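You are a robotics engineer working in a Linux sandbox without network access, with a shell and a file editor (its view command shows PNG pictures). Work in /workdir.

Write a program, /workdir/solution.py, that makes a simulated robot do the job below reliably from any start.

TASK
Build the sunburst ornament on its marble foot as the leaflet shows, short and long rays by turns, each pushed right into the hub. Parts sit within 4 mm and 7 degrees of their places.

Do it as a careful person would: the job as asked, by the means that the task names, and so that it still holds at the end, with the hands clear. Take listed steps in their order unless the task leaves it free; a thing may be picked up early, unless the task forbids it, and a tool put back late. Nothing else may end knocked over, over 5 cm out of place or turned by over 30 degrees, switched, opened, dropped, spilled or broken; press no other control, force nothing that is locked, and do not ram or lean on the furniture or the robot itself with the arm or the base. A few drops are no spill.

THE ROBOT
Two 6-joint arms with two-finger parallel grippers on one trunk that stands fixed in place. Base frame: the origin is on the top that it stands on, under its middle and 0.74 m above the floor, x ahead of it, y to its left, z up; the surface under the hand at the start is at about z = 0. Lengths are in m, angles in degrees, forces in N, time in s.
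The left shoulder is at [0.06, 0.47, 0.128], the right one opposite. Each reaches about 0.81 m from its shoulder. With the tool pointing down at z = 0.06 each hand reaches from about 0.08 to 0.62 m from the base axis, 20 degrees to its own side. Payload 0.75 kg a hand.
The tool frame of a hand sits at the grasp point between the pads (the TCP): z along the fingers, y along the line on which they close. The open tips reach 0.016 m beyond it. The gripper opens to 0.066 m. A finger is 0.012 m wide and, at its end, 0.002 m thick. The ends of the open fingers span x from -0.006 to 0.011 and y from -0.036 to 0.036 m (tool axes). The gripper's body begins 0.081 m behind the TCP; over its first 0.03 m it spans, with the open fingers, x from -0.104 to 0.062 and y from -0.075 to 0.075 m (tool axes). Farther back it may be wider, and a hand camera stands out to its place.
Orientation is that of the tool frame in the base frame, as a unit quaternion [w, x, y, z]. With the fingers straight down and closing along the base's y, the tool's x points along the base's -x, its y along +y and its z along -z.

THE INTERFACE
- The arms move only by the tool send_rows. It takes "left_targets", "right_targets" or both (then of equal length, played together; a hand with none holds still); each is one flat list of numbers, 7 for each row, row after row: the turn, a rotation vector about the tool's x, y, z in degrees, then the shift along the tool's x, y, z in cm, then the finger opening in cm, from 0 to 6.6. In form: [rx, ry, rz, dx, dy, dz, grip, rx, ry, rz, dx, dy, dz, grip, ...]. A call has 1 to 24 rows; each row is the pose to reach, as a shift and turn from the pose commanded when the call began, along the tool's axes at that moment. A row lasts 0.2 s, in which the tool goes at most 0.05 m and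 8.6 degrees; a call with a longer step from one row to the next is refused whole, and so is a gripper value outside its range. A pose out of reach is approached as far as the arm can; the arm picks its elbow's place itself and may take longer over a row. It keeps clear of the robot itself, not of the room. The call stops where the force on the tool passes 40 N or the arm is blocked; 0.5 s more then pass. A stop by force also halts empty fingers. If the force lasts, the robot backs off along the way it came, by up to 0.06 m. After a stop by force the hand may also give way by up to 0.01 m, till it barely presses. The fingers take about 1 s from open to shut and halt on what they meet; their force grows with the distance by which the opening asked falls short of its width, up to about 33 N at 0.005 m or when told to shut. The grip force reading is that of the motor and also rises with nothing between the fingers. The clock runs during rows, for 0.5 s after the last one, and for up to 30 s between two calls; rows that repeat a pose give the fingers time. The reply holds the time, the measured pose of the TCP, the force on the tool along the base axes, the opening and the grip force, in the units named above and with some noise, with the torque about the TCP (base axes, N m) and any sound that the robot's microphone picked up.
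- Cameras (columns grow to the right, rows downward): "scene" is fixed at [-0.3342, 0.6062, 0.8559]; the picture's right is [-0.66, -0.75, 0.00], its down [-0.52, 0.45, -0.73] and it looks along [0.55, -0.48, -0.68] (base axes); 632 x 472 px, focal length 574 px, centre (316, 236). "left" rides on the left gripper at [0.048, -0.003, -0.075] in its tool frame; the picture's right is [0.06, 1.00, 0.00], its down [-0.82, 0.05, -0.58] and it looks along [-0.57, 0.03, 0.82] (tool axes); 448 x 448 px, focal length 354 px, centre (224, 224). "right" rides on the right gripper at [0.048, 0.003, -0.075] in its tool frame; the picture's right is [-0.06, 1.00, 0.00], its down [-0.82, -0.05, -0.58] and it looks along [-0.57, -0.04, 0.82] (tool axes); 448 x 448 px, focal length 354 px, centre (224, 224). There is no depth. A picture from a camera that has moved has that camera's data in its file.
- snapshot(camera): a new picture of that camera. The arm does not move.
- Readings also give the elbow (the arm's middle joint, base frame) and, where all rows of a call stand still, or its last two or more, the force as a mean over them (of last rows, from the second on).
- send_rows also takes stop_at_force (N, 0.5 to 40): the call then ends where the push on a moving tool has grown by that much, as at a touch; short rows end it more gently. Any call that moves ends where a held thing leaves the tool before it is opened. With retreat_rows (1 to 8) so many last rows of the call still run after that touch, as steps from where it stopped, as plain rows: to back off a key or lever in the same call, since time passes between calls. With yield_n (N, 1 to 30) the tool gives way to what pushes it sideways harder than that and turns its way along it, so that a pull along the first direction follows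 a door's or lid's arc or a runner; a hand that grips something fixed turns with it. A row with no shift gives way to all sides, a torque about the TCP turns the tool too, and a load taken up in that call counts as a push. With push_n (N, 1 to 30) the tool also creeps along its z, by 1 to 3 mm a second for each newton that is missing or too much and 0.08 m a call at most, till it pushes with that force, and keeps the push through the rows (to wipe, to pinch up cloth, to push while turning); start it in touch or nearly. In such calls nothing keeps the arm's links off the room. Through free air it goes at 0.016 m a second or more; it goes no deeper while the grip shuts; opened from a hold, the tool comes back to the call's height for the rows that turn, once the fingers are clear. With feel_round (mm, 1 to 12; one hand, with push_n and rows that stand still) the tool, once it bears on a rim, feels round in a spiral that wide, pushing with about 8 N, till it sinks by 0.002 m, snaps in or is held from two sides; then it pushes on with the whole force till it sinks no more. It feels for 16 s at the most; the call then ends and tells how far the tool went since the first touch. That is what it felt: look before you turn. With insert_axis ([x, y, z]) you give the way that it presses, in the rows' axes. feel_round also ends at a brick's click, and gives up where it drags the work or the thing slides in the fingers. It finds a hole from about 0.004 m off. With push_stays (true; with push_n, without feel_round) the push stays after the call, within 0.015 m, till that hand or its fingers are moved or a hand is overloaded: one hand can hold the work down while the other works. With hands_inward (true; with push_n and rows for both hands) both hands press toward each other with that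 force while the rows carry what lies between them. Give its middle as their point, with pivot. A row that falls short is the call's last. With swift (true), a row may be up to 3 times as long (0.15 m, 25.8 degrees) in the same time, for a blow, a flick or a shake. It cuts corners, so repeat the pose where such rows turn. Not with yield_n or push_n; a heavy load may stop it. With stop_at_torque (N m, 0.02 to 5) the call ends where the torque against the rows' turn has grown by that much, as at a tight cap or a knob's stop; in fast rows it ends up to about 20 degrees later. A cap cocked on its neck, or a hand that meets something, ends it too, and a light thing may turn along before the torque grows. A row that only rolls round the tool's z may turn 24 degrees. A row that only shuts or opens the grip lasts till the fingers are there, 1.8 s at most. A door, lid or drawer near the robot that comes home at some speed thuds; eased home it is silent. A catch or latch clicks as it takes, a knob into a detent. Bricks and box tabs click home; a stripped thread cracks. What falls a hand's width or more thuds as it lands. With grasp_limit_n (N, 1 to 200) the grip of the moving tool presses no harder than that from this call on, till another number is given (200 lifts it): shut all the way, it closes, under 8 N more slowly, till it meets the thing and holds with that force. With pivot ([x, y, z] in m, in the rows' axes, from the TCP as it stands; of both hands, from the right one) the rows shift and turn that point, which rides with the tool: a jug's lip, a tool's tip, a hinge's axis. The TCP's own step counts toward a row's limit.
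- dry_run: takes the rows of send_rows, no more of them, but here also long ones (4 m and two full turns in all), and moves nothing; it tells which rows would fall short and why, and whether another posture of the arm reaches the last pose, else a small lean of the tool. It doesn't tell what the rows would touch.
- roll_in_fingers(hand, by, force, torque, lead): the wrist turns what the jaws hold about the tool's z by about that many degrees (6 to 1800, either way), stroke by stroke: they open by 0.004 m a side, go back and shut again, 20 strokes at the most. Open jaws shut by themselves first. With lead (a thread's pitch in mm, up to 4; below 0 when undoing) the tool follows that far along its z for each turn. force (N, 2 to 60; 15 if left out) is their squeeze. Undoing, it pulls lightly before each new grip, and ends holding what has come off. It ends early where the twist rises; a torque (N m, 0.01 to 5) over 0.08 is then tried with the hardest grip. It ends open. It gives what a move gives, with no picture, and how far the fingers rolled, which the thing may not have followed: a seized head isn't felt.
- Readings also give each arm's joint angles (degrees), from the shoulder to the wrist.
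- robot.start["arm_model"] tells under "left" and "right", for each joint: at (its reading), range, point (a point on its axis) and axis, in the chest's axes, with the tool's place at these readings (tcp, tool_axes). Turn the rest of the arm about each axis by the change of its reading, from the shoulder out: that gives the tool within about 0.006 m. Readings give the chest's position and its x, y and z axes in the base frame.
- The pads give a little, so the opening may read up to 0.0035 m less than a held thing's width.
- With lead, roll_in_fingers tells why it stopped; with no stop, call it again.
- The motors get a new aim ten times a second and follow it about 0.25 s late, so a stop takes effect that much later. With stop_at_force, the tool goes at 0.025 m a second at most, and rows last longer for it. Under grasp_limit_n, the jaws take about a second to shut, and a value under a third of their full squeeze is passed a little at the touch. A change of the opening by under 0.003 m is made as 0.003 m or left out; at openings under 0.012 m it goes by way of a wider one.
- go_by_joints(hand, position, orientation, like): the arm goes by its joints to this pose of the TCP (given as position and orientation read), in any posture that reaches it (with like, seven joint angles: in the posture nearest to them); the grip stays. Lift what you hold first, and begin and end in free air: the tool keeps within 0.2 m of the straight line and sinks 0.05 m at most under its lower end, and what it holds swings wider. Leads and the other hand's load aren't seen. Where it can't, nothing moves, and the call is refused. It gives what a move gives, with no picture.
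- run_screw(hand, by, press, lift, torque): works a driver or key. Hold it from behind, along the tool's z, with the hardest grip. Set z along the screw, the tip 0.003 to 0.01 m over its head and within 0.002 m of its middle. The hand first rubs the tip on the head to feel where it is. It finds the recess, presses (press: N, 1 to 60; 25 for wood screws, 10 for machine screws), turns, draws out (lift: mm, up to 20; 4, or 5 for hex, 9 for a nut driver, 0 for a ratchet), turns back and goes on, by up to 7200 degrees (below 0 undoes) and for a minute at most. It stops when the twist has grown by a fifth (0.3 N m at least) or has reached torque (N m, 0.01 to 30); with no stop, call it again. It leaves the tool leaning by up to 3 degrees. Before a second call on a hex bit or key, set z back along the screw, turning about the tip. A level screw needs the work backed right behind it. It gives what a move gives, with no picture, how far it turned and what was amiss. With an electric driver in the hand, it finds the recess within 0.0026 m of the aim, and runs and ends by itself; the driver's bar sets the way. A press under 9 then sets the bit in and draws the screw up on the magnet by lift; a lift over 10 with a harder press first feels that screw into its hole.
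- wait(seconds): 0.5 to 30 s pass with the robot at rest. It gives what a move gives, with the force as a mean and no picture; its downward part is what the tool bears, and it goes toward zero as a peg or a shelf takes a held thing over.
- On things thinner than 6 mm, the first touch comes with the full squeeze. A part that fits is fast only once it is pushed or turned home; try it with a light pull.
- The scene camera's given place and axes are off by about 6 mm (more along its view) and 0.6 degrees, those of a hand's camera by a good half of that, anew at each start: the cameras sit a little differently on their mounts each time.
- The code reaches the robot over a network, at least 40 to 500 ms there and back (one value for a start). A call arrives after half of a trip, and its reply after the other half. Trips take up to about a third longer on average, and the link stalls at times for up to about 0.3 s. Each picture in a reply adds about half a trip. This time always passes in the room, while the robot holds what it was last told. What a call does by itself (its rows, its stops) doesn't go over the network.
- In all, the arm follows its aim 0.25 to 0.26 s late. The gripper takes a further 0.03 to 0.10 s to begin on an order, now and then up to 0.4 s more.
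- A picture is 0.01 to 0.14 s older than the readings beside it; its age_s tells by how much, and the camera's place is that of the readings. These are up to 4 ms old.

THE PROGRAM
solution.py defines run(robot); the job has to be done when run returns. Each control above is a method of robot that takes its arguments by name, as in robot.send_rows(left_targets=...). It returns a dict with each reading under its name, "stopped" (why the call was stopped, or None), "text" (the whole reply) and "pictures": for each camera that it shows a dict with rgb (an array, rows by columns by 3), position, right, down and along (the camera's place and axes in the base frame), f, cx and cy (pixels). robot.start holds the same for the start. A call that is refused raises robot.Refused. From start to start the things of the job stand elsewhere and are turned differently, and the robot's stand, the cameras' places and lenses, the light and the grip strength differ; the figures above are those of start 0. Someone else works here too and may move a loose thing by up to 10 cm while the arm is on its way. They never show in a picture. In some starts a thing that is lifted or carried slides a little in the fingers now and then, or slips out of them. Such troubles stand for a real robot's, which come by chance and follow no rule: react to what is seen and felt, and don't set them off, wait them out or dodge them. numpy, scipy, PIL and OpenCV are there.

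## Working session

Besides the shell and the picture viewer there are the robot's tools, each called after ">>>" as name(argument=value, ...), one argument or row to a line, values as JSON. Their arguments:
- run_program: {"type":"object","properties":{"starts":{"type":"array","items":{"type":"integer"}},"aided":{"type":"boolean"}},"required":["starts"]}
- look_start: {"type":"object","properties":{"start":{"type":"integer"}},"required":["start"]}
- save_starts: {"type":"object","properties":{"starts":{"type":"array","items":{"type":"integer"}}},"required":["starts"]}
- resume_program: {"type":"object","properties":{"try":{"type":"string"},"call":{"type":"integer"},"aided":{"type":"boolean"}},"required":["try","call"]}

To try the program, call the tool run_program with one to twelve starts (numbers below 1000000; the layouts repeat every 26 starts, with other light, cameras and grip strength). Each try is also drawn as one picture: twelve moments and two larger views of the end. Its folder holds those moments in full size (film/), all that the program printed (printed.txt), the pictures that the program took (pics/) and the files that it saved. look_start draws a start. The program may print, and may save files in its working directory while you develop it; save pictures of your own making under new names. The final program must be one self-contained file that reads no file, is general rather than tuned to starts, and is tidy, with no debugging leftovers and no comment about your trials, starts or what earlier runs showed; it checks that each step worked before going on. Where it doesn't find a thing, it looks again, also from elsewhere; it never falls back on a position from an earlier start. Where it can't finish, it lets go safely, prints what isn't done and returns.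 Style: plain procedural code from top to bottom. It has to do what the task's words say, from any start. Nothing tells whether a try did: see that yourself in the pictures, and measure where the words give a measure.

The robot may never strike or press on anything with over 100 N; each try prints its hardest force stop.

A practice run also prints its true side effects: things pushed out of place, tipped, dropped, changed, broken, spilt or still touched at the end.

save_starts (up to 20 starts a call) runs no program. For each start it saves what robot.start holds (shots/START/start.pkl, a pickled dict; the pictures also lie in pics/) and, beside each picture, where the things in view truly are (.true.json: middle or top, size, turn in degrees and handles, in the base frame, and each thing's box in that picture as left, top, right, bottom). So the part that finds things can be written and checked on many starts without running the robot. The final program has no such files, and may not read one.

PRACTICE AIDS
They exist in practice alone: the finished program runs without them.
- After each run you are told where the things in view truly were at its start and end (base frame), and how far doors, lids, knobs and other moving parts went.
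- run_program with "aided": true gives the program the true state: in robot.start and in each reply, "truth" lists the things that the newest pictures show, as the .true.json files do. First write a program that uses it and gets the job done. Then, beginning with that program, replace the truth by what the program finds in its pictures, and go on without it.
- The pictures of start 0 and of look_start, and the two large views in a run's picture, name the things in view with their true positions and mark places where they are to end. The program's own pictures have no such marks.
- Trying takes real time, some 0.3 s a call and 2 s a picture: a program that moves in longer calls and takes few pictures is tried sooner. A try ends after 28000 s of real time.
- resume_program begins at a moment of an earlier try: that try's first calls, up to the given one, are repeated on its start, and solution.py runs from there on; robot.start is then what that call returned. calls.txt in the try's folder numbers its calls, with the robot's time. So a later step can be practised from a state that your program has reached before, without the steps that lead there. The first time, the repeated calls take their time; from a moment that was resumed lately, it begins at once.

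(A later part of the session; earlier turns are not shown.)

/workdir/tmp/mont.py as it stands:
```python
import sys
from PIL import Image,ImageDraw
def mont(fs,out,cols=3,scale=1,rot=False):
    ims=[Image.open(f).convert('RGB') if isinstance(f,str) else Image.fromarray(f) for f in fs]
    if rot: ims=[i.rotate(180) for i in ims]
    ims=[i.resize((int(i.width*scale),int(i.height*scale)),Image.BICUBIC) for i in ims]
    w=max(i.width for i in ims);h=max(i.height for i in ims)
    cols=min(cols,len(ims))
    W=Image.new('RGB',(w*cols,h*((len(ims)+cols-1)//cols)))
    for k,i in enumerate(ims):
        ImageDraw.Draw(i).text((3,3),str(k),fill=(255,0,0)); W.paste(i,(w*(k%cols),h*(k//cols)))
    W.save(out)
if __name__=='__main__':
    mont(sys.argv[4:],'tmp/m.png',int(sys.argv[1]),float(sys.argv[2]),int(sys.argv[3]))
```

```bash
cd /workdir && cat src/p3_motion.py
```

```text
# ---------------------------------------------------------------- planning

JOINT_WEIGHTS = np.array([1.2, 1.2, 1.0, 0.6, 0.7, 0.45])
LINK_BALLS = [(k, balls_along(start, end, radius)) for k, start, end, radius in LINKS]
LINK_BALLS[0] = (1, LINK_BALLS[0][1][4:])
FAR = 0.04
MAY_STAND = {"leaflet": solid(corners([0.29, -0.1, 0], [0.7, 0.8, 0.28])),  # kept clear till these are found
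             **{name: solid(corners([-0.1, -0.4, 0], [0.5, 0.4, 0.14])) for name in ("foot", *BLOCKS)}}


def load_of(hand):
    return next(iter(borne_by(hand)), None)


def obstacles(hand, leave_out=(), other_arm=True):
    """The bodies that this arm has to keep off."""
    held = [hand] if other_arm else HANDS
    names = [name for name in found_things() if name not in leave_out and parents[name] not in held]
    unknown = [body for name, body in MAY_STAND.items() if name not in poses]
    return FIXTURES + unknown + thing_bodies(names) + (arm_bodies(OTHER[hand]) if other_arm else [])


def gaps(centres, radii, bodies):
    """For each set of balls, its least distance from the bodies, FAR at most."""
    points, sizes = np.ascontiguousarray(centres.reshape(-1, 3).T), np.tile(radii, len(centres))
    least, squares = np.full(len(sizes), FAR), (points ** 2).sum(0)
    for planes, centre, extent in bodies:
        near = np.flatnonzero(squares - 2 * centre @ points < (extent + FAR + radii.max()) ** 2 - centre @ centre)
        least[near] = np.minimum(least[near], (planes[:, :3] @ points[:, near] + planes[:, 3:]).max(0) - sizes[near])
    return least.reshape(len(centres), len(radii)).min(1)


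def clearance(hand, q, bodies, opening, load=None):
    """How far the arm, at each of these postures, keeps from the bodies and from itself."""
    frames = link_poses(poses[hand + " base"], q)
    balls = hand_balls(opening)
    if load:
        part = BALLS[kind_of(load)]
        balls = np.vstack([balls, np.column_stack([carry(poses[load], part[:, :3]), part[:, 3]])])
    parts = [(6, balls)] + LINK_BALLS
    centres = np.concatenate([carry(frames[k], rows[:, :3]) for k, rows in parts], 1)
    least = gaps(centres, np.concatenate([rows[:, 3] for _, rows in parts]), bodies)
    outer = balls[(balls[:, 2] > -0.135) & (balls[:, 3] > 0.01)]
    for k, start, end, radius in LINKS[:2]:
        centres = carry(inverse(frames[k]) @ frames[6], outer[:, :3])
        least = np.minimum(least, 4 * gaps(centres, outer[:, 3], [rod(start, 0.85 * np.array(end), radius - 0.003)]))
    return least


def slack(hand, q):
    """How far the nearest joint is from its end."""
    read = q - arms[hand].error
    return np.minimum(read - JOINT_LOW[hand], JOINT_HIGH[hand] - read).min(-1)


def postures(hand, tools):
    return joint_angles(poses[hand + " base"], tools)


def slide(tools, way, distances):
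    """Each tool pose shifted along its way by each of the distances."""
    return shift(np.asarray(way)[..., None, :] * np.asarray(distances)[:, None]) @ tools[..., None, :, :]


def gap_costs(gap):
    return np.where(gap > 2.5 * MM, 6 * np.exp(-np.abs(gap) / 0.005), np.inf)


def stroke_costs(hand, strokes, bodies, opening, wanted=True):
    """For the wanted rows of postures: a cost that grows near obstacles and joint ends, infinite if unfit."""
    room = slack(hand, strokes).min(1)
    smooth = np.abs(np.diff(strokes, axis=1)).max((1, 2), initial=0) < 0.8
    fit_rows = np.flatnonzero((room > 0) & smooth & wanted)
    costs = np.full(len(strokes), np.inf)
    for batch in np.array_split(fit_rows, 1 + len(fit_rows) // 100) if len(fit_rows) else ():
        gap = clearance(hand, strokes[batch].reshape(-1, 6), bodies, opening).reshape(len(batch), -1).min(1)
        costs[batch] = gap_costs(gap) + 4 * np.exp(-room[batch] / 0.04)
    return costs


def travel(first, second):
    return np.linalg.norm((first - second) * JOINT_WEIGHTS, axis=-1)


def route(hand, goal):
    """Postures that lead from the present one to the goal through free air, or None."""
    bodies, opening, load = obstacles(hand), arms[hand].opening, load_of(hand)
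    ends = np.array([joints(hand), goal])
    end_gaps = clearance(hand, ends, bodies, opening, load)

    def free(q):
        from_ends = travel(q[:, None], ends)
        needed = np.minimum((end_gaps - 0.002 - 0.25 * np.abs(end_gaps) + 0.03 * from_ends).min(1), 0.02)
        return clearance(hand, q, bodies, opening, load) > needed

    def passable(first, second):
        return free(np.linspace(first, second, 3 + int(travel(first, second) / 0.03))).all()

    if passable(*ends):
        return ends[1:]
    tools = tool_at(hand, ends)
    ways = [np.broadcast_to(Z, (2, 3)), -tools[:, :3, 2], unit(Z + X - tools[:, :3, 2])]
    nodes = np.vstack([postures(hand, slide(tools, way, [0.04, 0.08, 0.14])).reshape(-1, 6) for way in ways])
    nodes = np.vstack([nodes[slack(hand, nodes) > 0], HOME[hand]])
    mixes = rng.random((250, 1))
    drawn = mixes * rng.choice(nodes, 250) + (1 - mixes) * rng.choice(nodes, 250)
    drawn += rng.normal(size=(250, 6)) * rng.uniform(0.03, 0.3, (250, 1)) / JOINT_WEIGHTS
    nodes = np.vstack([nodes, drawn[slack(hand, drawn) > 0]])
    nodes = np.vstack([ends, nodes[free(nodes)][:90]])
    lengths = travel(nodes[:, None], nodes) + 0.15
    for _ in range(200):
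        reached, before = dijkstra(lengths, indices=0, return_predecessors=True)
        if np.isinf(reached[1]):
            return None
        path = [1]
        while path[0]:
            path.insert(0, before[path[0]])
        blocked = [(a, b) for a, b in zip(path, path[1:]) if not passable(nodes[a], nodes[b])]
        if not blocked:
            return nodes[path[1:]]
        for a, b in blocked:
            lengths[a, b] = lengths[b, a] = 0
    return None


def way_up(hand):
    """Postures that lift the hand above everything on the bench, leaning it as the reach demands."""
    tool = where(hand)
    rise = max(0.33 - tool[2, 3], 0.01) * (Z - 0.1 * X)
    axis = unit(np.cross(tool[:3, 3] - SHOULDER[hand][:3, 3], Z))
    shares = np.linspace(0.25, 1, 4)[:, None]
    leans = np.arange(0, 60, 5)[:, None, None] * DEG * shares * axis
    tools = from_twist(np.concatenate([leans, 0 * leans], -1).reshape(-1, 6)).reshape(-1, 4, 4, 4) @ tool
    tools[..., :3, 3] = tool[:3, 3] + shares * rise
    paths = postures(hand, tools)
    return paths[np.argmax(np.isfinite(paths).all((1, 2)) & (slack(hand, paths[:, -1]) > 0))]


def looking_from(hand, eyes, target, up):
    """Tool poses whose camera is at the eyes, sees the target and has `up` toward the picture's top."""
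    cameras = aimed(eyes, target - eyes, np.cross(target - eyes, up)) @ turn(0, -8 * DEG)
    return cameras @ inverse(poses[hand + " camera"])


HOME = {hand: joint_angles(SHOULDER[hand], shift([0.27, 0.42 * SIDE[hand], 0.34]) @ turn(1, np.pi)) for hand in HANDS}


# ---------------------------------------------------------------- moving
# An arm's goal is the posture that it should read; its aim is what it is told, so that it gets there
# against friction and weight.

TRAIL = np.array([[-0.14, -3.85, -0.88, -0.2, -0.2, -0.17],  # of falling angles; the shoulder's per metre of reach
                  [0.14, -0.3, 0, 0.2, 0.2, 0.17]]) * DEG  # of rising angles


def camera_as_read(data):
    pose = shift(data["position"])
    pose[:3, :3] = Rotation.from_matrix(np.column_stack([data["right"], data["down"], data["along"]])).as_matrix()
    return pose


def hear(reply):
    """Takes the readings from a reply; the tool's pose refines the coarser joint angles."""
    for hand, arm in arms.items():
        q = np.radians(reply[hand + "_joint angles"])[[0, 1, 3, 4, 5, 6]]
        q[[0, 3, 5]] *= -SIDE[hand]
        pose = shift(reply[hand + "_position"])
        pose[:3, :3] = Rotation.from_quat(np.roll(reply[hand + "_orientation"], -1)).as_matrix()
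        trust = 0.0006 / np.array([0.0008] * 3 + [0.00012] * 3)
        rows = trust[:, None] * joint_twists(SHOULDER[hand], q)
        misfit = trust * to_twist(inverse(link_poses(SHOULDER[hand], q)[6]) @ pose)
        arm.read = q + np.linalg.solve(rows.T @ rows + np.eye(6), rows.T @ misfit)
        arm.opening = max(reply[hand + "_gripper_width"], 0)
        arm.angles = reply[hand + "_joint angles"]


def begin(robot):
    hear(robot.start)
    for hand, arm in arms.items():
        arm.aim = arm.goal = arm.read
        arm.grip, arm.rising, arm.trim = WIDE_OPEN, np.ones(6, int), np.zeros((2, 6))
        arm.mount = inverse(link_poses(SHOULDER[hand], arm.read)[6]) @ camera_as_read(robot.start["pictures"][hand])
        note(hand + " base", None, SHOULDER[hand], 0)
        note(hand + " camera", hand, arm.mount, 0)
    doubt_arms()


def reset_aim(robot, hand):
    """Aims the arm at its present pose: rows count from its aim, which is unknown at first and after a stop."""
    arm = arms[hand]
    arm.aim = arm.goal = arm.read
    tool = link_poses(SHOULDER[hand], arm.read)[6]
    orientation = np.roll(Rotation.from_matrix(tool[:3, :3]).as_quat(), 1)
    with suppress(robot.Refused):
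        hear(robot.go_by_joints(hand=hand, position=tool[:3, 3].tolist(), orientation=orientation.tolist(),
                                like=list(arm.angles)))


def trailing(hand, q):
    """How far the joints stay behind their aim on their present ways."""
    arm, frames = arms[hand], link_poses(SHOULDER[hand], q)
    reach = np.linalg.norm(((frames[4] + frames[6]) / 2 - SHOULDER[hand])[:2, 3])
    return (TRAIL * [1, reach, 1, 1, 1, 1] + arm.trim)[arm.rising, range(6)]


def small_steps(hand, start, path, pace):
    """Fills in postures along a path, so that no row is longer than the pace allows."""
    steps = []
    for first, second in zip([start, *path], path):
        tools = link_poses(SHOULDER[hand], np.linspace(first, second, 21))[6]
        twists = to_twist(inverse(tools[:-1]) @ tools[1:])
        size = max(np.linalg.norm(twists[:, :3], axis=1).max() / DEG / 7, np.linalg.norm(twists[:, 3:], axis=1).max() / 0.04)
        steps += list(np.linspace(first, second, 2 + int(20 * size / pace))[1:])
    return np.array(steps)


def as_rows(hand, aims):
    tools = link_poses(SHOULDER[hand], np.vstack([arms[hand].aim, aims]))[6]
    twists = to_twist(inverse(tools[0]) @ tools[1:]) * np.repeat([1 / DEG, 100], 3)
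    for before, twist in zip(twists, twists[1:]):
        if np.linalg.norm(twist[:3] - before[:3]) > 180:
            twist[:3] -= 360 * unit(twist[:3])
    return {hand + "_targets": np.column_stack([twists, np.full(len(aims), 100 * arms[hand].grip)]).ravel().tolist()}


def allowed(robot, hand, path):
    """Asks the robot whether it can follow these postures."""
    steps = small_steps(hand, arms[hand].goal, path - arms[hand].error, 1)
    steps = steps[np.unique(np.linspace(0, len(steps) - 1, 24).round().astype(int))]
    try:
        return "fall short" not in robot.dry_run(**as_rows(hand, steps))["text"]
    except robot.Refused:
        return False


def send(robot, hand, aims):
    arm = arms[hand]
    reply = robot.send_rows(**as_rows(hand, aims))
    hear(reply)
    arm.aim = aims[-1]
    if reply["stopped"] or "out of reach" in reply["text"]:
        reset_aim(robot, hand)
        raise Failed(f"the {hand} arm stopped: {reply['stopped'] or 'out of reach'}")


def follow(robot, hand, path, pace=1.0):
    """Sends the arm through these postures and lets it settle."""
    if not np.isfinite(path).all():
        raise Failed(f"the {hand} arm doesn't reach that far")
    arm, aims = arms[hand], []
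    for goal in small_steps(hand, arm.goal, path - arm.error, pace):
        arm.rising = np.where(np.abs(goal - arm.goal) > 0.02 * DEG, goal > arm.goal, arm.rising)
        arm.goal = goal
        aims.append(goal + trailing(hand, goal))
    aims = small_steps(hand, arm.aim, aims + aims[-1:], 1.15)
    for part in np.array_split(aims, 1 + (len(aims) - 1) // 24):
        send(robot, hand, part)


def move_straight(robot, hand, offset, pace=0.4):
    """Shifts the tool from its goal along a straight line, as far as the joints allow."""
    tool, length = tool_at(hand, arms[hand].goal + arms[hand].error), np.linalg.norm(offset)
    path = postures(hand, slide(tool, unit(offset), np.linspace(0, length, 2 + int(length / 0.008))[1:]))
    within = np.logical_and.accumulate(slack(hand, path) > -0.3 * DEG)
    if within.any():
        follow(robot, hand, path[within], pace)


def set_grip(robot, hand, opening):
    arms[hand].grip = min(opening, WIDE_OPEN)
    send(robot, hand, np.tile(arms[hand].aim, (3, 1)))


def take_route(robot, hand, path):
    follow(robot, hand, np.repeat(path, 2, axis=0)[:-1])


def at_home(hand):
    return travel(joints(hand), HOME[hand]) < 0.1


def park(robot, hand):
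    if not at_home(hand):
        path = route(hand, HOME[hand])
        if path is None:
            raise Failed(f"the {hand} arm finds no way back")
        take_route(robot, hand, path)


def go(robot, hand, strokes, costs, opening=None):
    """Moves to the start of the cheapest stroke that can be reached, and tells which that is.

    Empty fingers take the given opening: before the move if it is narrower, else after it.
    """
    other, tried = OTHER[hand], []
    if opening and opening < arms[hand].grip:
        set_grip(robot, hand, opening)
    for k in np.argsort(costs)[:np.isfinite(costs).sum()]:
        if any(travel(strokes[k, 0], earlier) < 0.25 for earlier in tried):
            continue
        tried.append(strokes[k, 0])
        crowded = len(tried) > 2 or clearance(hand, strokes[k], arm_bodies(other), WIDE_OPEN).min() < 0.015
        if crowded and not load_of(other):
            park(robot, other)
        path = route(hand, strokes[k, 0])
        if path is not None and allowed(robot, hand, np.vstack([path, strokes[k]])):
            take_route(robot, hand, path)
            if opening and opening > arms[hand].grip:
                set_grip(robot, hand, opening)
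            return k
        if len(tried) == 8:
            break
    raise Failed(f"the {hand} arm finds no way there")


def snapshot(robot, hand):
    data = robot.snapshot(camera=hand)["pictures"][hand]
    arms[hand].read = joint_angles(SHOULDER[hand], camera_as_read(data) @ inverse(arms[hand].mount))
    picture = picture_from(hand, data)
    picture.stance = {each: (arm.read, arm.opening) for each, arm in arms.items()}
    return picture


def move_to_view(robot, hand, points, far, liking, leave_out=(), keep_off=()):
    """Brings a camera to where it sees the points from about this far, if it can before the bare bench.

    liking gives a cost for each direction from the points to the camera.
    """
    middle, count = points.mean(0), 3000
    ways = unit(rng.normal(size=(count, 3)))
    ways[:, 2] = np.abs(ways[:, 2])
    distances = far * rng.uniform(0.85, 1.4, count)
    eyes = middle + distances[:, None] * ways
    q = postures(hand, looking_from(hand, eyes, middle, rng.normal(size=(count, 3))))
    costs = liking(ways) + 3 * np.abs(distances / far - 1) + 0.4 * travel(q, joints(hand))
    costs[~(slack(hand, q) > 2 * DEG)] = np.inf
    costs[np.argsort(costs)[150:]] = np.inf
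    opening = None if load_of(hand) else WIDE_OPEN
    chosen = np.flatnonzero(np.isfinite(costs))
    gap = clearance(hand, q[chosen], obstacles(hand) + list(keep_off), opening or arms[hand].opening, load_of(hand))
    costs[chosen] += np.where(gap > 0.015, np.exp(-np.abs(gap) / 0.015), np.inf)
    bodies = in_the_way(hand, leave_out)
    for k in np.flatnonzero(np.isfinite(costs)):
        costs[k] += 6 * hidden(eyes[k], points, bodies, 3 * MM).mean()
        costs[k] += hidden(eyes[k], points + 0.5 * unit(points - eyes[k]), bodies, 5 * MM).mean()
    go(robot, hand, q[:, None], costs, opening)


def creep_up(robot, hand, tool, way, point, within):
    """Comes to a tool pose along a way, till a point (tool axes) is on that line.

    On the last stretch every joint turns as it will when the tool goes on, so that its friction is
    taken up. What is still missing then trims the aims, and the stretch is repeated.
    """
    arm = arms[hand]
    goal, before = postures(hand, slide(tool, way, [0, -0.008]))
    if not slack(hand, goal) > -0.3 * DEG:
        raise Failed(f"the {hand} arm doesn't reach that far")
    before = goal - np.sign(goal - before) * np.maximum(np.abs(goal - before), 0.35 * DEG)
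    for _ in range(4):
        follow(robot, hand, np.linspace(before, goal, 4)[[0, 0, 1, 2, 3]], 0.3)
        arm.trim[arm.rising, range(6)] += 0.55 * np.clip(goal - joints(hand), -0.5 * DEG, 0.5 * DEG)
        miss = (carry(tool, point[None]) - carry(where(hand), point[None]))[0]
        if np.linalg.norm(miss - way * (miss @ way)) < within and abs(miss @ way) < within + MM:
            break
```

```bash
cd /workdir && cat src/p4_task.py
```

```text
# ---------------------------------------------------------------- looking over the bench

BENCH = np.array([[x, y, 0] for x in np.arange(-0.1, 0.51, 0.025) for y in np.arange(-0.45, 0.51, 0.025)])


def from_direction(way, weight):
    return lambda ways: weight * np.linalg.norm(ways - unit(np.array(way, float)), axis=1)


def look(robot, hands, focus):
    """Takes a picture with each of these hands, and tells which things any of them showed."""
    focus = [each for name in focus for each in bearers(name)]
    return {name for hand in hands for name, share in take_in(snapshot(robot, hand), focus).items() if share}


def survey(robot):
    """Finds the things on the bench from above, and with that the errors of both arms."""
    for hand in HANDS:
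        reset_aim(robot, hand)
        follow(robot, hand, way_up(hand))
    views = [("left", (0.15, 0.22, 0), (0.1, 0.1, 1), 0.42), ("left", (0.14, 0.05, 0), (0.5, 0.5, 1), 0.4),
             ("left", (0.36, 0.3, 0.05), (-0.35, -0.35, 1), 0.55), ("left", (0.08, 0.18, 0), (0.7, 0, 1), 0.4),
             ("right", (0.15, -0.22, 0), (0.1, -0.1, 1), 0.42), ("right", (0.14, 0, 0), (0.5, -0.5, 1), 0.4),
             ("right", (0.2, -0.1, 0), (-0.1, -0.7, 1), 0.35)]
    pictures = []
    for hand, target, way, far in views:
        with suppress(Failed):
            park(robot, OTHER[hand])
            move_to_view(robot, hand, np.array([target], float), far, from_direction(way, 6), THINGS)
            pictures.append(snapshot(robot, hand))
            take_in(pictures[-1])
    # A second pass over the same pictures starts from good guesses and so fits more of them.
    stance = {hand: (arm.read, arm.opening) for hand, arm in arms.items()}
    doubt_arms()
    for name in found_things():
        doubt_afresh(name, spread(0.05, 3, 8, 0.1) if parents[name] is None else spread(1.5, 1.5, 0.6, 0.3))
    for picture in pictures:
        for hand, arm in arms.items():
            arm.read, arm.opening = picture.stance[hand]
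        take_in(picture)
    for hand, arm in arms.items():
        arm.read, arm.opening = stance[hand]


def search(robot, name):
    """Looks for a thing from one place after another, first near where it was last."""
    last = where(name)[:3, 3] * [1, 1, 0] if name in poses else (0.4 * X + 0.3 * Y if name == "leaflet" else 0.15 * X)
    hope = np.exp(-np.linalg.norm(BENCH - last, axis=1) / 0.1)
    near = np.linalg.norm(BENCH[:, None] - BENCH, axis=2) < 0.08
    for _ in range(12):
        spots = near[(near @ hope).argmax()]
        points = BENCH[spots & (hope > 0.3 * hope[spots].max())]
        hope[spots] *= 0.3
        way, far = ((-0.35, -0.35, 1), 0.55) if name == "leaflet" else (Z + 0.25 * rng.normal(size=3), 0.34)
        for hand in sorted(HANDS, key=lambda each: 0.3 * bool(load_of(each)) - SIDE[each] * points[:, 1].mean()):
            with suppress(Failed):
                park(robot, OTHER[hand])
                move_to_view(robot, hand, points, far, from_direction(way, 3))
                picture = snapshot(robot, hand)
                take_in(picture)
                hope[tints_at(picture, unexplained(picture, name), BENCH) != UNSEEN] *= 0.2
                break
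        if not missing(name):
            return
    raise Failed(f"the {kind_of(name)} is nowhere to be seen")


def find_missing(robot):
    for name in THINGS:
        if name in lost or name in STANDING and name not in poses:
            search(robot, name)


# ---------------------------------------------------------------- choosing grips

LOOSE_IN_HAND = spread(3, 2, 1.2, 1.2)
PASSING_COST = 3.5


def symmetries(kind, step=12):
    """The turns after which a part is as good as before."""
    spins = turn(2, np.arange(0, 360, 180 if kind == "hub" else step) * DEG)
    return np.concatenate([spins, spins @ turn(0, np.pi)]) if kind in BEADS else spins


def width_of(kind):
    return 2 * (BEADS[kind][0] if kind in BEADS else HUB_HALF if kind == "hub" else HEAD_PROFILE[1, 0])


def grips_on(kind):
    """Tool poses in a part's axes, by grip and by symmetry, and what each grip costs."""
    if kind in BEADS:  # x and z of the pads on the part, their depth in the fingers, roll, lean, cost
        rows = [(0, 0, 9, roll, lean, (lean / 80) ** 2 + abs(roll) / 10)
                for lean in range(-90, 91, 6) for roll in (-12, 0, 12)]
    elif kind == "hub":
        rows = [(x, z, 9, 0, lean, (lean / 80) ** 2 + (z - 12) / 15 + abs(x) / 20)
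                for x, z in ((0, 12), (0, 22), (0, 30), (-14, 26), (14, 26)) for lean in range(-70, 71, 5)]
    else:
        top = RAY_LENGTH[kind] / MM
        rows = [(0, top - below, 8, 0, lean, min(((lean + 15) / 55) ** 2, 1.5) + (14 - below) / 4)
                for below in (14, 10) for lean in range(-120, 121, 10)]
        rows += [(0, z, 9, 0, side * lean, 1) for z in ((37,) if top < 100 else (50, 68))
                 for lean in range(70 if z < 40 else 60, 121, 10) for side in (-1, 1)]
    x, z, depth, roll, lean, costs = np.array(rows, float).T
    tools = (shift(np.outer(x, X) * MM + np.outer(z, Z) * MM) @ turn(0, roll * DEG) @ turn(1, lean * DEG + np.pi)
             @ shift(-PAD_X * X - np.outer(depth, Z) * MM))
    return symmetries(kind) @ tools[:, None], costs


def seat_of(kind, socket=0):
    """Where a part belongs: the thing that bears it, its pose there, and how far it slides in."""
    large, small = (2 * BEADS[bead][1] for bead in BEADS)
    if kind in RAY_LENGTH:
        bearer, depth = "hub", SOCKET_DEPTH
        pose = turn(1, socket * SOCKET_PITCH) @ shift((HUB_RADIUS - SOCKET_DEPTH) * Z)
    else:
        bottom = FOOT_TOP + {"large bead": 0, "small bead": large, "hub": large + small}[kind]
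        bearer, depth, pose = "foot", POST_TOP - bottom, shift(bottom * Z - mouth_of(kind))
    return SimpleNamespace(kind=kind, bearer=bearer, pose=pose, depth=depth)


def mouth_of(kind):
    """The point of a part that meets the post or the socket first."""
    return -Z * (BEADS[kind][1] if kind in BEADS else HUB_FLAT if kind == "hub" else 0)


def place_of(seat):
    return where(seat.bearer) @ seat.pose


def backed_off(tools, distances):
    return slide(tools, -tools[..., :3, 2], distances)


def fitting_strokes(hand, name, seat, tools):
    """Strokes that fit a part held at these tool poses (part axes) and leave it, and their costs."""
    tools, axis = place_of(seat) @ tools, place_of(seat)[:3, 2]
    strokes = postures(hand, np.concatenate([slide(tools, axis, [seat.depth + 0.02, seat.depth / 2, -0.003]),
                                             backed_off(tools, [0.035])], 1))
    return strokes, stroke_costs(hand, strokes, obstacles(hand, [name], False), width_of(seat.kind) + 0.012)


def grip_costs(hand, name, seat):
    """What it costs to fit a part with each grip, or else to pass it on."""
    tools, costs = grips_on(seat.kind)
    fitting = fitting_strokes(hand, name, seat, tools.reshape(-1, 4, 4))[1].reshape(tools.shape[:2]).min(1)
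    return costs + np.minimum(fitting, PASSING_COST + 3 * (fitting.min() < np.inf))


def way_out(name):
    """The shift that frees a part from what bears it."""
    if parents[name] in (None, *HANDS):
        return 0.015 * Z * (parents[name] is None)
    depth = POST_TOP - poses[name][2, 3] - mouth_of(name)[2] if parents[name] == "foot" else 0.02
    return (depth + 0.008) * where(name)[:3, 2]


def plan_grip(hand, name, costs, way):
    """Strokes that take a part with each grip and then shift it this way, and their costs."""
    tools = grips_on(kind_of(name))[0]
    costs, tools = np.repeat(costs, tools.shape[1]), tools.reshape(-1, 4, 4)
    there = where(name) @ tools
    strokes = postures(hand, np.concatenate([backed_off(there, [0.04, 0.018, 0]), slide(there, way, [1])], 1))
    bodies = obstacles(hand, [], parents[name] == OTHER[hand])
    costs = costs + stroke_costs(hand, strokes, bodies, width_of(kind_of(name)) + 0.018, np.isfinite(costs))
    return SimpleNamespace(hand=hand, name=name, tools=tools, strokes=strokes, costs=costs)


# ---------------------------------------------------------------- taking parts

def gripping(hand):
    return arms[hand].grip == 0 and arms[hand].opening > 1.5 * MM


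def back_off(robot, hand):
    move_straight(robot, hand, -0.04 * where(hand)[:3, 2])


def let_go(robot, hand):
    set_grip(robot, hand, arms[hand].opening + 0.014)
    back_off(robot, hand)


def close_on(robot, hand, name, costs, way):
    """Brings the open fingers round a part, watching it, and shuts them."""
    opening, plan = width_of(kind_of(name)) + 0.018, plan_grip(hand, name, costs, way)
    for _ in range(3):
        nearness = np.nan_to_num(0.2 * travel(plan.strokes[:, 0], joints(hand)))
        k = go(robot, hand, plan.strokes, plan.costs + nearness, opening)
        before = where(name)
        if name not in look(robot, [hand], [name]):
            confirm(robot, name)
        else:
            plan = plan_grip(hand, name, costs, way)
            if np.isfinite(plan.costs[k]) and np.linalg.norm((where(name) - before)[:3, 3]) < 0.008:
                break
        plan = plan_grip(hand, name, costs, way)
    else:
        raise Failed(f"the {kind_of(name)} can't be approached")
    pad = np.array([PAD_X, 0, 0.009])
    for _ in range(2):
        tool = where(name) @ plan.tools[k]
        creep_up(robot, hand, tool, tool[:3, 2], pad, 1.3 * MM)
        look(robot, [hand], [name])
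        if missing(name) or np.linalg.norm(to_twist(inverse(tool) @ where(name) @ plan.tools[k])[3:]) < 1.5 * MM:
            break
    if not missing(name):
        set_grip(robot, hand, 0)
    if not gripping(hand):
        set_grip(robot, hand, opening)
        back_off(robot, hand)
        confirm(robot, name)
        raise Failed(f"the fingers missed the {kind_of(name)}")


def confirm(robot, name):
    """Makes sure from nearby that a thing is where it is believed; else it, or what bears it, is lost."""
    root = bearers(name)[-1]
    for _ in range(2):
        if missing(name):
            break
        middle = carry(where(name), SOLIDS[kind_of(name)][0][1][None])
        hand = min(HANDS, key=lambda each: bool(load_of(each)) - SIDE[each] * middle[0, 1])
        move_to_view(robot, hand, middle, 0.22, from_direction(Z + 0.6 * rng.normal(size=3), 2), [name])
        seen = look(robot, [hand], [name])
        if name in seen:
            return
    else:
        lose(name if root in seen else root)
    raise Failed(f"the {kind_of(name)} is not where it was")


def lose(name):
    hand_over(name, None)
    lost.add(name)


def take_over(hand, name):
    hand_over(name, hand)
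    doubt_more(name, LOOSE_IN_HAND)


def pick(robot, hand, name, costs):
    """Takes a part out of its holder or off the bench."""
    close_on(robot, hand, name, costs, way_out(name))
    way, bearer = way_out(name), parents[name]
    take_over(hand, name)
    if bearer:
        doubt_more(bearer, spread(0.02, 0.5, 0.5, 0.02))
    move_straight(robot, hand, way + 0.005 * unit(way), 0.2)
    check_grip(hand)
    look(robot, [hand], [name])


def check_grip(hand):
    if not gripping(hand):
        raise Failed(f"the {kind_of(load_of(hand))} has slipped out")


def hold_out(robot, giver, name, costs):
    """Brings a held part to where the other hand can take it with one of the cheaper grips."""
    taker, opening = OTHER[giver], width_of(kind_of(name)) + 0.018
    tools = grips_on(kind_of(name))[0]
    costs, tools = np.repeat(costs, tools.shape[1]), poses[name] @ tools.reshape(-1, 4, 4)
    bodies = hand_bodies(np.eye(4), arms[giver].opening) + hand_bodies(shift(-0.02 * Z), arms[giver].opening + 0.014)
    balls = hand_balls(opening)
    costs = costs + gap_costs(gaps(carry(tools, balls[:, :3]), balls[:, 3], bodies) - 2 * MM)
    count = 60000
    choice = rng.choice(np.argsort(costs)[:60], count)
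    parts = shift(rng.uniform([0.18, -0.15, 0.12], [0.34, 0.15, 0.3], (count, 3)))
    parts[:, :3, :3] = Rotation.from_quat(rng.normal(size=(count, 4))).as_matrix()
    giving = postures(giver, backed_off(parts @ inverse(poses[name]), [0, 0.04]))
    taking = postures(taker, backed_off(parts @ inverse(poses[name]) @ tools[choice], [0.04, 0]))
    room = np.minimum(slack(giver, giving), slack(taker, taking)).min(1)
    costs = costs[choice] + 0.4 * travel(giving[:, 0], joints(giver)) + 0.4 * travel(taking[:, 0], HOME[taker])
    costs = np.where(room > 6 * DEG, costs + 5 * parts[:, 2, 3], np.inf)
    costs[np.argsort(costs)[60:]] = np.inf
    around = {hand: obstacles(hand, [name], False) for hand in HANDS}
    for k in np.flatnonzero(np.isfinite(costs)):
        gap = min(clearance(giver, giving[k], around[giver], opening, name).min(),
                  clearance(taker, taking[k], around[taker], opening).min())
        arm_gap = clearance(taker, taking[k], arm_bodies(giver, giving[k, 0])[:len(LINKS)], opening).min()
        costs[k] += gap_costs(min(gap, arm_gap) - 0.012)
    go(robot, giver, giving, costs)


def pass_on(robot, giver, name, seat):
    """Passes a part to the other hand in mid-air."""
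    taker = OTHER[giver]
    costs = grip_costs(taker, name, seat)
    hold_out(robot, giver, name, costs)
    check_grip(giver)
    doubt_more(name, LOOSE_IN_HAND / 9)
    look(robot, [giver], [name])
    close_on(robot, taker, name, costs, 0 * Z)
    take_over(taker, name)
    let_go(robot, giver)
    check_grip(taker)
    look(robot, [giver, taker], [name])


# ---------------------------------------------------------------- fitting parts

def offset_from(seat, name):
    """How a part lies to its seat: where its mouth is (seat axes), its tilt, and the doubt across."""
    pose, rows = relative(name, seat.bearer)
    pose, mouth = inverse(seat.pose) @ pose, mouth_of(seat.kind)
    across = (pose[:3, :3] @ adjoint(shift(-mouth))[3:] @ rows)[:2]
    doubt = np.sqrt(np.linalg.eigvalsh(across @ covariance @ across.T).max())
    return carry(pose, mouth[None])[0] - mouth, np.arccos(min(pose[2, 2], 1)), doubt


def engaged(seat, name):
    offset, tilt, _ = offset_from(seat, name)
    return np.linalg.norm(offset[:2]) < 4 * MM and -4 * MM < offset[2] < seat.depth - 3 * MM and tilt < 8 * DEG


def seated(seat, name):
    return not missing(name) and engaged(seat, name) and offset_from(seat, name)[0][2] < 2.2 * MM


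def carrying_strokes(hand, name, seat):
    """For each symmetry of a held part, the stroke that fits it, and its cost."""
    turns = symmetries(seat.kind, 6)
    return turns, *fitting_strokes(hand, name, seat, turns @ inverse(poses[name]))


def watch(robot, hand, name, seat, stroke, earlier):
    """Puts the free hand's camera where it sees the seat across the earlier lines of sight."""
    place = place_of(seat)
    points = carry(place, mouth_of(seat.kind) + np.outer(seat.depth + np.array([0.002, 0.012, 0.025]), Z))
    ways = unit(np.array(earlier) - points[0])
    keep_off = [body for q in stroke[1:] for body in arm_bodies(hand, q)]

    def liking(views):
        return 3 * ((views @ ways.T) ** 2).sum(1) + 4 * (views @ place[:3, 2] - 0.4) ** 2

    move_to_view(robot, OTHER[hand], points, 0.16, liking, [name], keep_off)
    return where(OTHER[hand] + " camera")[:3, 3]


def line_up(robot, hand, name, seat, stroke, eyes):
    """Brings the held part to just before its seat, as both cameras see it."""
    mouth, misses = mouth_of(seat.kind), 0
    for _ in range(7):
        seen = look(robot, [OTHER[hand], hand], [name, seat.bearer])
        check_grip(hand)
        if missing(seat.bearer):
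            break
        offset, tilt, doubt = offset_from(seat, name)
        if not {name, seat.bearer} <= seen or doubt > (0.45 + 0.15 * misses) * MM:
            misses += 1
            if misses > 3:
                break
            eyes.append(watch(robot, hand, name, seat, stroke, eyes))
        elif np.linalg.norm(offset[:2]) < 0.9 * MM and offset[2] < seat.depth + 5 * MM and tilt < 1.5 * DEG:
            return
        else:
            tool = place_of(seat) @ shift((seat.depth + 3 * MM) * Z) @ inverse(poses[name])
            creep_up(robot, hand, tool, -place_of(seat)[:3, 2], carry(poses[name], mouth[None])[0], 0.65 * MM)
    if seat.bearer not in seen:
        confirm(robot, seat.bearer)
    raise Failed(f"the {seat.kind} can't be lined up")


def advance(robot, hand, name, seat, stop):
    """Slides the held part along its seat's axis to this height, and tells how far it stays short."""
    start = offset_from(seat, name)[0][2]
    heights = np.linspace(start, stop, 2 + int(abs(start - stop) / 0.004))[1:]
    follow(robot, hand, postures(hand, slide(place_of(seat) @ inverse(poses[name]), place_of(seat)[:3, 2], heights)))
    return offset_from(seat, name)[0][2] - stop


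def push_home(robot, hand, name, seat):
    """Slides an engaged part on in short stages, so that a jam meets little force, and lets it go."""
    for _ in range(2):
        height = offset_from(seat, name)[0][2]
        for stop in np.linspace(height, -3 * MM, 2 + int(max(height, 0) / 0.011))[1:]:
            if advance(robot, hand, name, seat, stop) > 4.5 * MM:
                break
        doubt_more(name, LOOSE_IN_HAND / 9)
        look(robot, [OTHER[hand]], [name, seat.bearer])
        if offset_from(seat, name)[0][2] < 1.5 * MM:
            break
    hand_over(name, seat.bearer)
    doubt_more(name, spread(1.5, 1.5, 0.6, 1.5))
    if seat.bearer == "hub":
        doubt_more("hub", spread(0.5, 0.8, 0.3, 0.1))
    let_go(robot, hand)
    if name not in look(robot, [hand, OTHER[hand]], [name]):
        confirm(robot, name)


def insert(robot, hand, name, seat):
    """Carries a held part to its seat and into it."""
    turns, strokes, costs = carrying_strokes(hand, name, seat)
    k = go(robot, hand, strokes, costs + np.nan_to_num(0.3 * travel(strokes[:, 0], joints(hand))))
    check_grip(hand)
    reframe(name, inverse(turns[k]))
    doubt_more(name, LOOSE_IN_HAND / 9)
    eyes = [where(hand + " camera")[:3, 3]]
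    eyes.append(watch(robot, hand, name, seat, strokes[k], eyes))
    for _ in range(4):
        line_up(robot, hand, name, seat, strokes[k], eyes)
        if advance(robot, hand, name, seat, seat.depth - 5.5 * MM) < 2.5 * MM:
            look(robot, [OTHER[hand]], [name, seat.bearer])
            if engaged(seat, name):
                return push_home(robot, hand, name, seat)
        advance(robot, hand, name, seat, seat.depth + 10 * MM)
        doubt_more(name, LOOSE_IN_HAND / 4)
        doubt_more(seat.bearer, spread(0.3, 0.5, 0.5, 0.1))
        eyes.append(watch(robot, hand, name, seat, strokes[k], eyes))
    raise Failed(f"the {seat.kind} doesn't go in")


# ---------------------------------------------------------------- the job

STEPS = [("large bead", 0), ("small bead", 0), ("hub", 0), ("short ray", 1), ("short ray", 3), ("short ray", -1),
         ("short ray", -3), ("long ray", 2), ("long ray", -2), ("long ray", 0)]


def fetch(robot, names, seat):
    """Picks up the one of these parts that is easiest to take and fit."""
    costs = {hand: grip_costs(hand, names[0], seat) for hand in HANDS}
    plans = [plan_grip(hand, name, costs[hand], way_out(name)) for name in names for hand in HANDS]
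    plan = min(plans, key=lambda each: each.costs.min())
    if np.isinf(plan.costs.min()):
        raise Failed(f"no {seat.kind} is in reach")
    pick(robot, plan.hand, plan.name, costs[plan.hand])
    return plan.name


def fit_part(robot, names, seat):
    """Gets one of these parts into the seat."""
    name = next((each for each in names if parents[each] in HANDS), None) or fetch(robot, names, seat)
    for _ in range(2):
        if carrying_strokes(parents[name], name, seat)[2].min() < PASSING_COST + 1.5:
            break
        pass_on(robot, parents[name], name, seat)
    insert(robot, parents[name], name, seat)
    return name


def recover(robot):
    """After a mishap: notes what has left the fingers, and opens those that hold nothing."""
    for hand in HANDS:
        if not gripping(hand):
            for name in borne_by(hand):
                lose(name)
            if arms[hand].grip == 0:
                set_grip(robot, hand, 0.03)


def build(robot, done):
    for step in STEPS:
        seat = seat_of(*step)
        for _ in range(6):
            try:
                find_missing(robot)
                names = [name for name in THINGS if kind_of(name) == seat.kind and name not in done.values()]
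                name = fit_part(robot, names, seat)
                if seated(seat, name):
                    done[step] = name
                    break
            except Failed as trouble:
                print(trouble)
                recover(robot)
        else:
            return


def run(robot):
    done = {}
    begin(robot)
    survey(robot)
    build(robot, done)
    for hand in HANDS:
        park(robot, hand)
    print("not done:", [step for step in STEPS if step not in done])
```

```bash
cd /workdir && cat src/dev.py tmp/load.py tmp/truth.py; ls runs tmp
```

```text
# ================================================================ DEV ONLY
import pickle, time, traceback, sys, os
np.set_printoptions(precision=2, suppress=True, linewidth=200)
DEV = SimpleNamespace(n=0, pics=[], log=[], fits=[], t0=time.time(), t=0, truth={}, raw=[])
def dev_fmt(T):
    return f"{T[:3,3]*1000} rot {to_twist(T)[:3]/DEG}"
def say(*a):
    print(f"[{DEV.n} t{DEV.t:.0f} r{time.time()-DEV.t0:.0f}]", *a, flush=True)
class Spy:
    def __init__(s, robot): s.r = robot; s.start = robot.start; s.Refused = robot.Refused
    def __getattr__(s, name):
        def call(**kw):
            DEV.n += 1
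            try: reply = getattr(s.r, name)(**kw)
            except s.r.Refused as e:
                say("REFUSED", name, e); raise
            DEV.t = reply.get("t", DEV.t)
            DEV.last = reply
            for th in reply.get("truth", None) or []: DEV.truth[th["name"]] = th
            if name == "dry_run" and "fall short" in reply["text"]: say("dry:", reply["text"][:200])
            if name not in ("snapshot", "dry_run"):
                extra = [l for l in reply["text"].split("\n") if not l.startswith(("t:", "left_", "right_", "chest", "left joints", "right joints"))]
                if extra or reply["stopped"]: say("REPLY", reply["stopped"], extra)
            return reply
        return call
def dev_overlay(pic):
    im = cv2.resize(np.ascontiguousarray(pic.rgb), None, fx=2, fy=2, interpolation=cv2.INTER_CUBIC)
    cam = where(pic.hand + " camera")
    for n, ok in pic.ok.items():
        if n not in poses: continue
        T = inverse(cam) @ where(n)
        rows, _ = showing(pic, kind_of(n), T, cam, hiding(pic.hand, [n]))
        col = (0, 200, 255) if ok is None else (0, 255, 0) if ok else (255, 0, 0)
        for u, v in pixels(pic, carry(T, rows[::2, :3])):
            x, y = int(round(2 * u)), int(round(2 * v)); im[y:y + 2, x:x + 2] = col
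    cv2.putText(im, f"{pic.n} {pic.hand}", (30, 30), 0, 0.9, (255, 255, 0), 2)
    cv2.imwrite(f"o{pic.n:04d}.jpg", im[..., ::-1], [1, 85])
def dev_flush():
    if DEV.pics:
        pic = DEV.pics.pop(); dev_overlay(pic); say("pic", pic.n, pic.hand, " ".join(DEV.fits)); DEV.fits.clear()
def wrap(name):
    def deco(f):
        g = globals()[name]; globals()[name] = lambda *a, **k: f(g, *a, **k)
    return deco
@wrap("picture_from")
def _(g, hand, data):
    p = g(hand, data); p.rgb = data["rgb"]; p.n = DEV.n; p.ok = {}; DEV.pics.append(p); return p
@wrap("snapshot")
def _(g, *a):
    dev_flush(); p = g(*a); DEV.raw.append((p.n, p.hand, remembered(), {h: dict(vars(arms[h])) for h in HANDS})); return p
@wrap("fit")
def _(g, p, n, prior):
    r = g(p, n, prior)
    if r: DEV.fits.append(f"{n.replace(' ','').replace('holder','H').replace('short','s').replace('long','l').replace('ray','r')}:{r.support:.2f}/{r.strain:.0f}")
    return r
@wrap("sight")
def _(g, p, n, *a):
    r = p.ok[n] = g(p, n, *a); return r
@wrap("follow")
def _(g, robot, hand, path, *a, **k):
    dev_flush()
    g(robot, hand, path, *a, **k); arm = arms[hand]; r = DEV.last
    DEV.log.append((DEV.n, hand, arm.aim.copy(), arm.read.copy(), r[hand + "_contact_force"], r[hand + "_wrist_torque"], load_of(hand), arm.goal.copy(), arm.rising.copy()))
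    name = load_of(hand)
    if name and getattr(DEV, "seat", None):
        m, tilt, doubt = offset_from(DEV.seat, name)
        if np.linalg.norm(m[:2]) < 0.02: say(f"   mouth {m*1000} (entry {DEV.seat.depth*1000:.0f}) tilt {tilt/DEG:.1f} +-{doubt*1000:.2f} F {r[hand + '_contact_force']} off {(arm.goal-arm.read)/DEG} w {arm.opening*1000:.1f}")
@wrap("set_grip")
def _(g, robot, hand, *a):
    dev_flush(); r = g(robot, hand, *a); say("grip", hand, f"{a[0]*1000:.0f} -> {arms[hand].opening*1000:.1f} mm {DEV.last[hand + '_finger_force']} N"); return r
@wrap("go")
def _(g, robot, hand, strokes, costs, *a):
    dev_flush(); k = g(robot, hand, strokes, costs, *a); say("go", sys._getframe(2).f_code.co_name, hand, (strokes[k, 0] / DEG).round(), f"cost {costs[k]:.1f} best {costs.min():.1f} of {np.isfinite(costs).sum()}"); return k
@wrap("creep_up")
def _(g, robot, hand, tool, way, point, *a):
    n = DEV.n; r = g(robot, hand, tool, way, point, *a)
    say("creep", DEV.n - n, "calls; miss", (inverse(tool) @ where(hand) @ np.r_[point, 1] - np.r_[point, 1])[:3] * 1000, "rot", to_twist(inverse(tool) @ where(hand))[:3] / DEG); return r
@wrap("look")
def _(g, robot, hands, focus):
    r = g(robot, hands, focus); dev_flush()
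    name = focus[0]
    if getattr(DEV, "seat", None) and not missing(name) and kind_of(name) == DEV.seat.kind:
        m, tilt, doubt = offset_from(DEV.seat, name)
        if np.linalg.norm(m[:2]) < 0.02: say(f"   seen  {m*1000} tilt {tilt/DEG:.1f} +-{doubt*1000:.2f}")
    return r
@wrap("discover")
def _(g, p, n):
    r = g(p, n); DEV.fits.append(f"<discover {n} {r:.2f}>"); return r
def dev_grip(name):
    T = inverse(poses[name]); pad = carry(T, np.array([[PAD_X, 0, 0.009]]))[0]
    return f"pad {pad*1000} lean {np.degrees(np.arctan2(T[2,0], -T[2,2])):.0f} roll {np.degrees(np.arcsin(T[2,1])):.0f} w {arms[parents[name]].opening*1000:.1f}"
def dev_state():
    for n in found_things(): say("  ", n, "on", parents[n], dev_fmt(poses[n]))
    for h in HANDS: say("  ", h, arms[h].error / DEG, "+-", np.sqrt(np.diag(covariance)[ROWS[h]]) / DEG, "cam", dev_fmt(inverse(arms[h].mount) @ poses[h + " camera"]))
def dev_save(tag):
    dev_flush(); pickle.dump((remembered(), {h: vars(arms[h]) for h in HANDS}, {k: v for k, v in globals().items() if k in DEV_KEEP}), open(f"ck{DEV.n:04d}.pkl", "wb")); say("CHECKPOINT", tag)
DEV_KEEP = ()
def dev_load(path):
    m, a, g = pickle.load(open(path, "rb")); m = (*m, set())[:5]; DEV.n = int(path[-8:-4])
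    for h in HANDS: vars(arms[h]).update(a[h])
    recall(m); globals().update(g)
@wrap("survey")
def _(g, robot):
    g(robot); DEV.fits.clear(); dev_state(); dev_save("survey")
@wrap("pick")
def _(g, robot, hand, name, *a):
    DEV.seat = None; say("PICK", name, hand); r = g(robot, hand, name, *a); say("  in hand", dev_grip(name)); return r
@wrap("pass_on")
def _(g, robot, hand, name, *a):
    DEV.seat = None; say("PASS", name, hand); r = g(robot, hand, name, *a); say("  in hand", dev_grip(name)); return r
@wrap("insert")
def _(g, robot, hand, name, seat):
    DEV.seat = seat; say("INSERT", name, hand); return g(robot, hand, name, seat)
@wrap("search")
def _(g, robot, name):
    say("SEARCH", name); return g(robot, name)
@wrap("confirm")
def _(g, robot, name):
    say("CONFIRM", name); return g(robot, name)
@wrap("recover")
def _(g, robot):
    dev_flush(); say("TROUBLE", repr(sys.exc_info()[1]), "lost", lost); g(robot); dev_save("recovered")
@wrap("fit_part")
def _(g, robot, names, seat):
    name = g(robot, names, seat); say("FITTED", name, parents[name], offset_from(seat, name)[0] * 1000, seated(seat, name)); dev_save("fitted " + name); return name
_run = run
def run(robot):
    try:
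        (dev_main if "dev_main" in globals() else _run)(Spy(robot))
    except Exception:
        traceback.print_exc(file=sys.stdout)
    dev_flush(); dev_state(); pickle.dump(DEV.log, open("log.pkl", "wb")); pickle.dump(DEV.raw, open("raw.pkl", "wb")); say("END")
import sys,glob,types,pickle,time,os
sys.path.insert(0,'/workdir/tmp')
src=''.join(open(f).read() for f in sorted(glob.glob('/workdir/src/p*.py')))
open('/workdir/tmp/sol_all.py','w').write(src)
from sol_all import *
import sol_all as M
from mont import mont
np.set_printoptions(precision=3,suppress=True,linewidth=170)
def campose(d):
    T=shift(d['position']); u,_,v=np.linalg.svd(np.stack([d['right'],d['down'],d['along']],1)); T[:3,:3]=u@v; return T
def overlay(pic,rgb,names,scale=2,ok={}):
    im=cv2.resize(np.ascontiguousarray(rgb),None,fx=scale,fy=scale,interpolation=cv2.INTER_CUBIC)
    cam=where(pic.hand+' camera')
    for n in names:
        if n not in poses: continue
        T=inverse(cam)@where(n); rows,_=showing(pic,kind_of(n),T,cam,hiding(pic.hand,[n]))
        col=(0,200,255) if ok.get(n) is None else (0,255,0) if ok[n] else (255,0,0)
        for u,v in pixels(pic,carry(T,rows[:,:3])):
            x,y=int(round((u+0.5)*scale-1)),int(round((v+0.5)*scale-1)); im[y:y+2,x:x+2]=col
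    return im
import json
from PIL import Image
def ck(path):
    m,a,g=pickle.load(open(path,'rb'))
    for h in HANDS: vars(arms[h]).update(a[h])
    recall((*m,set())[:5]); vars(M).update(g)
def loadpic(run,n):
    f=[f for f in glob.glob(f'{run}/pics/{n:03d}_*.json') if 'true' not in f][0]; d=json.load(open(f)); h=f.split('_')[-1][:-5]
    d['rgb']=np.array(Image.open(f[:-5]+'.png').convert('RGB')); return h,d
def replay(run,n):
    raw=pickle.load(open(run+'/raw.pkl','rb')); fs=[f for f in sorted(glob.glob(run+'/pics/*.png'),key=lambda f:int(os.path.basename(f).split('_')[0])) if '/000_' not in f and 'scene' not in f]
    fs=fs[len(fs)-len(raw):]
    k=[r[0] for r in raw].index(n); _,h,m,a=raw[k]
    for g in HANDS: vars(arms[g]).update(a[g])
    recall((*m,set())[:5]); d=json.load(open(fs[k][:-4]+'.json')); d=dict(d); d['rgb']=np.array(Image.open(fs[k]).convert('RGB'))
    d.setdefault('cx',224); d.setdefault('cy',224)
    p=picture_from(h,d); p.rgb=d['rgb']; return p
from load import *
import json
LAY=[s for s in range(26) if s!=5]+[31]
def setup(s):
    poses.clear(); parents.clear(); covariance[:]=0
    st=pickle.load(open(f'/workdir/shots/{s}/start.pkl','rb'))
    class R: start=st
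    begin(R)
    for h in HANDS: arms[h].read=arms[h].aim=HOME[h].copy()
    T=json.load(open(f'/workdir/shots/{s}/pics/000_scene.true.json'))['things']
    N={'marble foot':'foot'}
    note('foot',None,shift([0.14,0,0])@turn(2,-90*DEG),0)
    hub=None
    for t in T:
        n=N.get(t['name'],t['name']); c=np.array(t['centre'])
        if n in LOOKS: note(n,None,shift([c[0],c[1],BEADS[n][1] if n in BEADS else 0])@turn(2,t['yaw']*DEG),0); stock(n)
        if n=='round hub': hub=shift([c[0],c[1],0])@turn(2,t['yaw']*DEG)
    if 'hub holder' not in poses and hub is not None: note('hub holder',None,hub,0); stock('hub holder')
runs:
002_start1
004_start0
005_start0
006_start0
006_start21
007_start0
008_start0
009_start0
010_start0
011_start0
012_start0
013_start10
014_start10
015_start1
015_start10
016_start10
017_start10

tmp:
V12.pkl
X0.pkl
cal1.py
cal2.py
cal3.py
cal4.py
col.py
e1.py
e2.py
e3.py
e4.py
e5.py
e6.py
e7.py
geo.py
ims.pkl
kin.py
lay.png
lib0.py
lib1.py
load.py
m.png
mont.py
ov.py
ov0.png
ov1.png
ov2.png
plot.py
prof
sc.py
sc2.py
sol_all.py
src_v1
t.py
t10.py
t11.py
t12.py
t13.py
t14.py
t2.py
t3.py
t4.py
t5.py
t6.py
t7.py
t8.py
t9.py
truth.py
vis0.py
x1.py
x2.py
```

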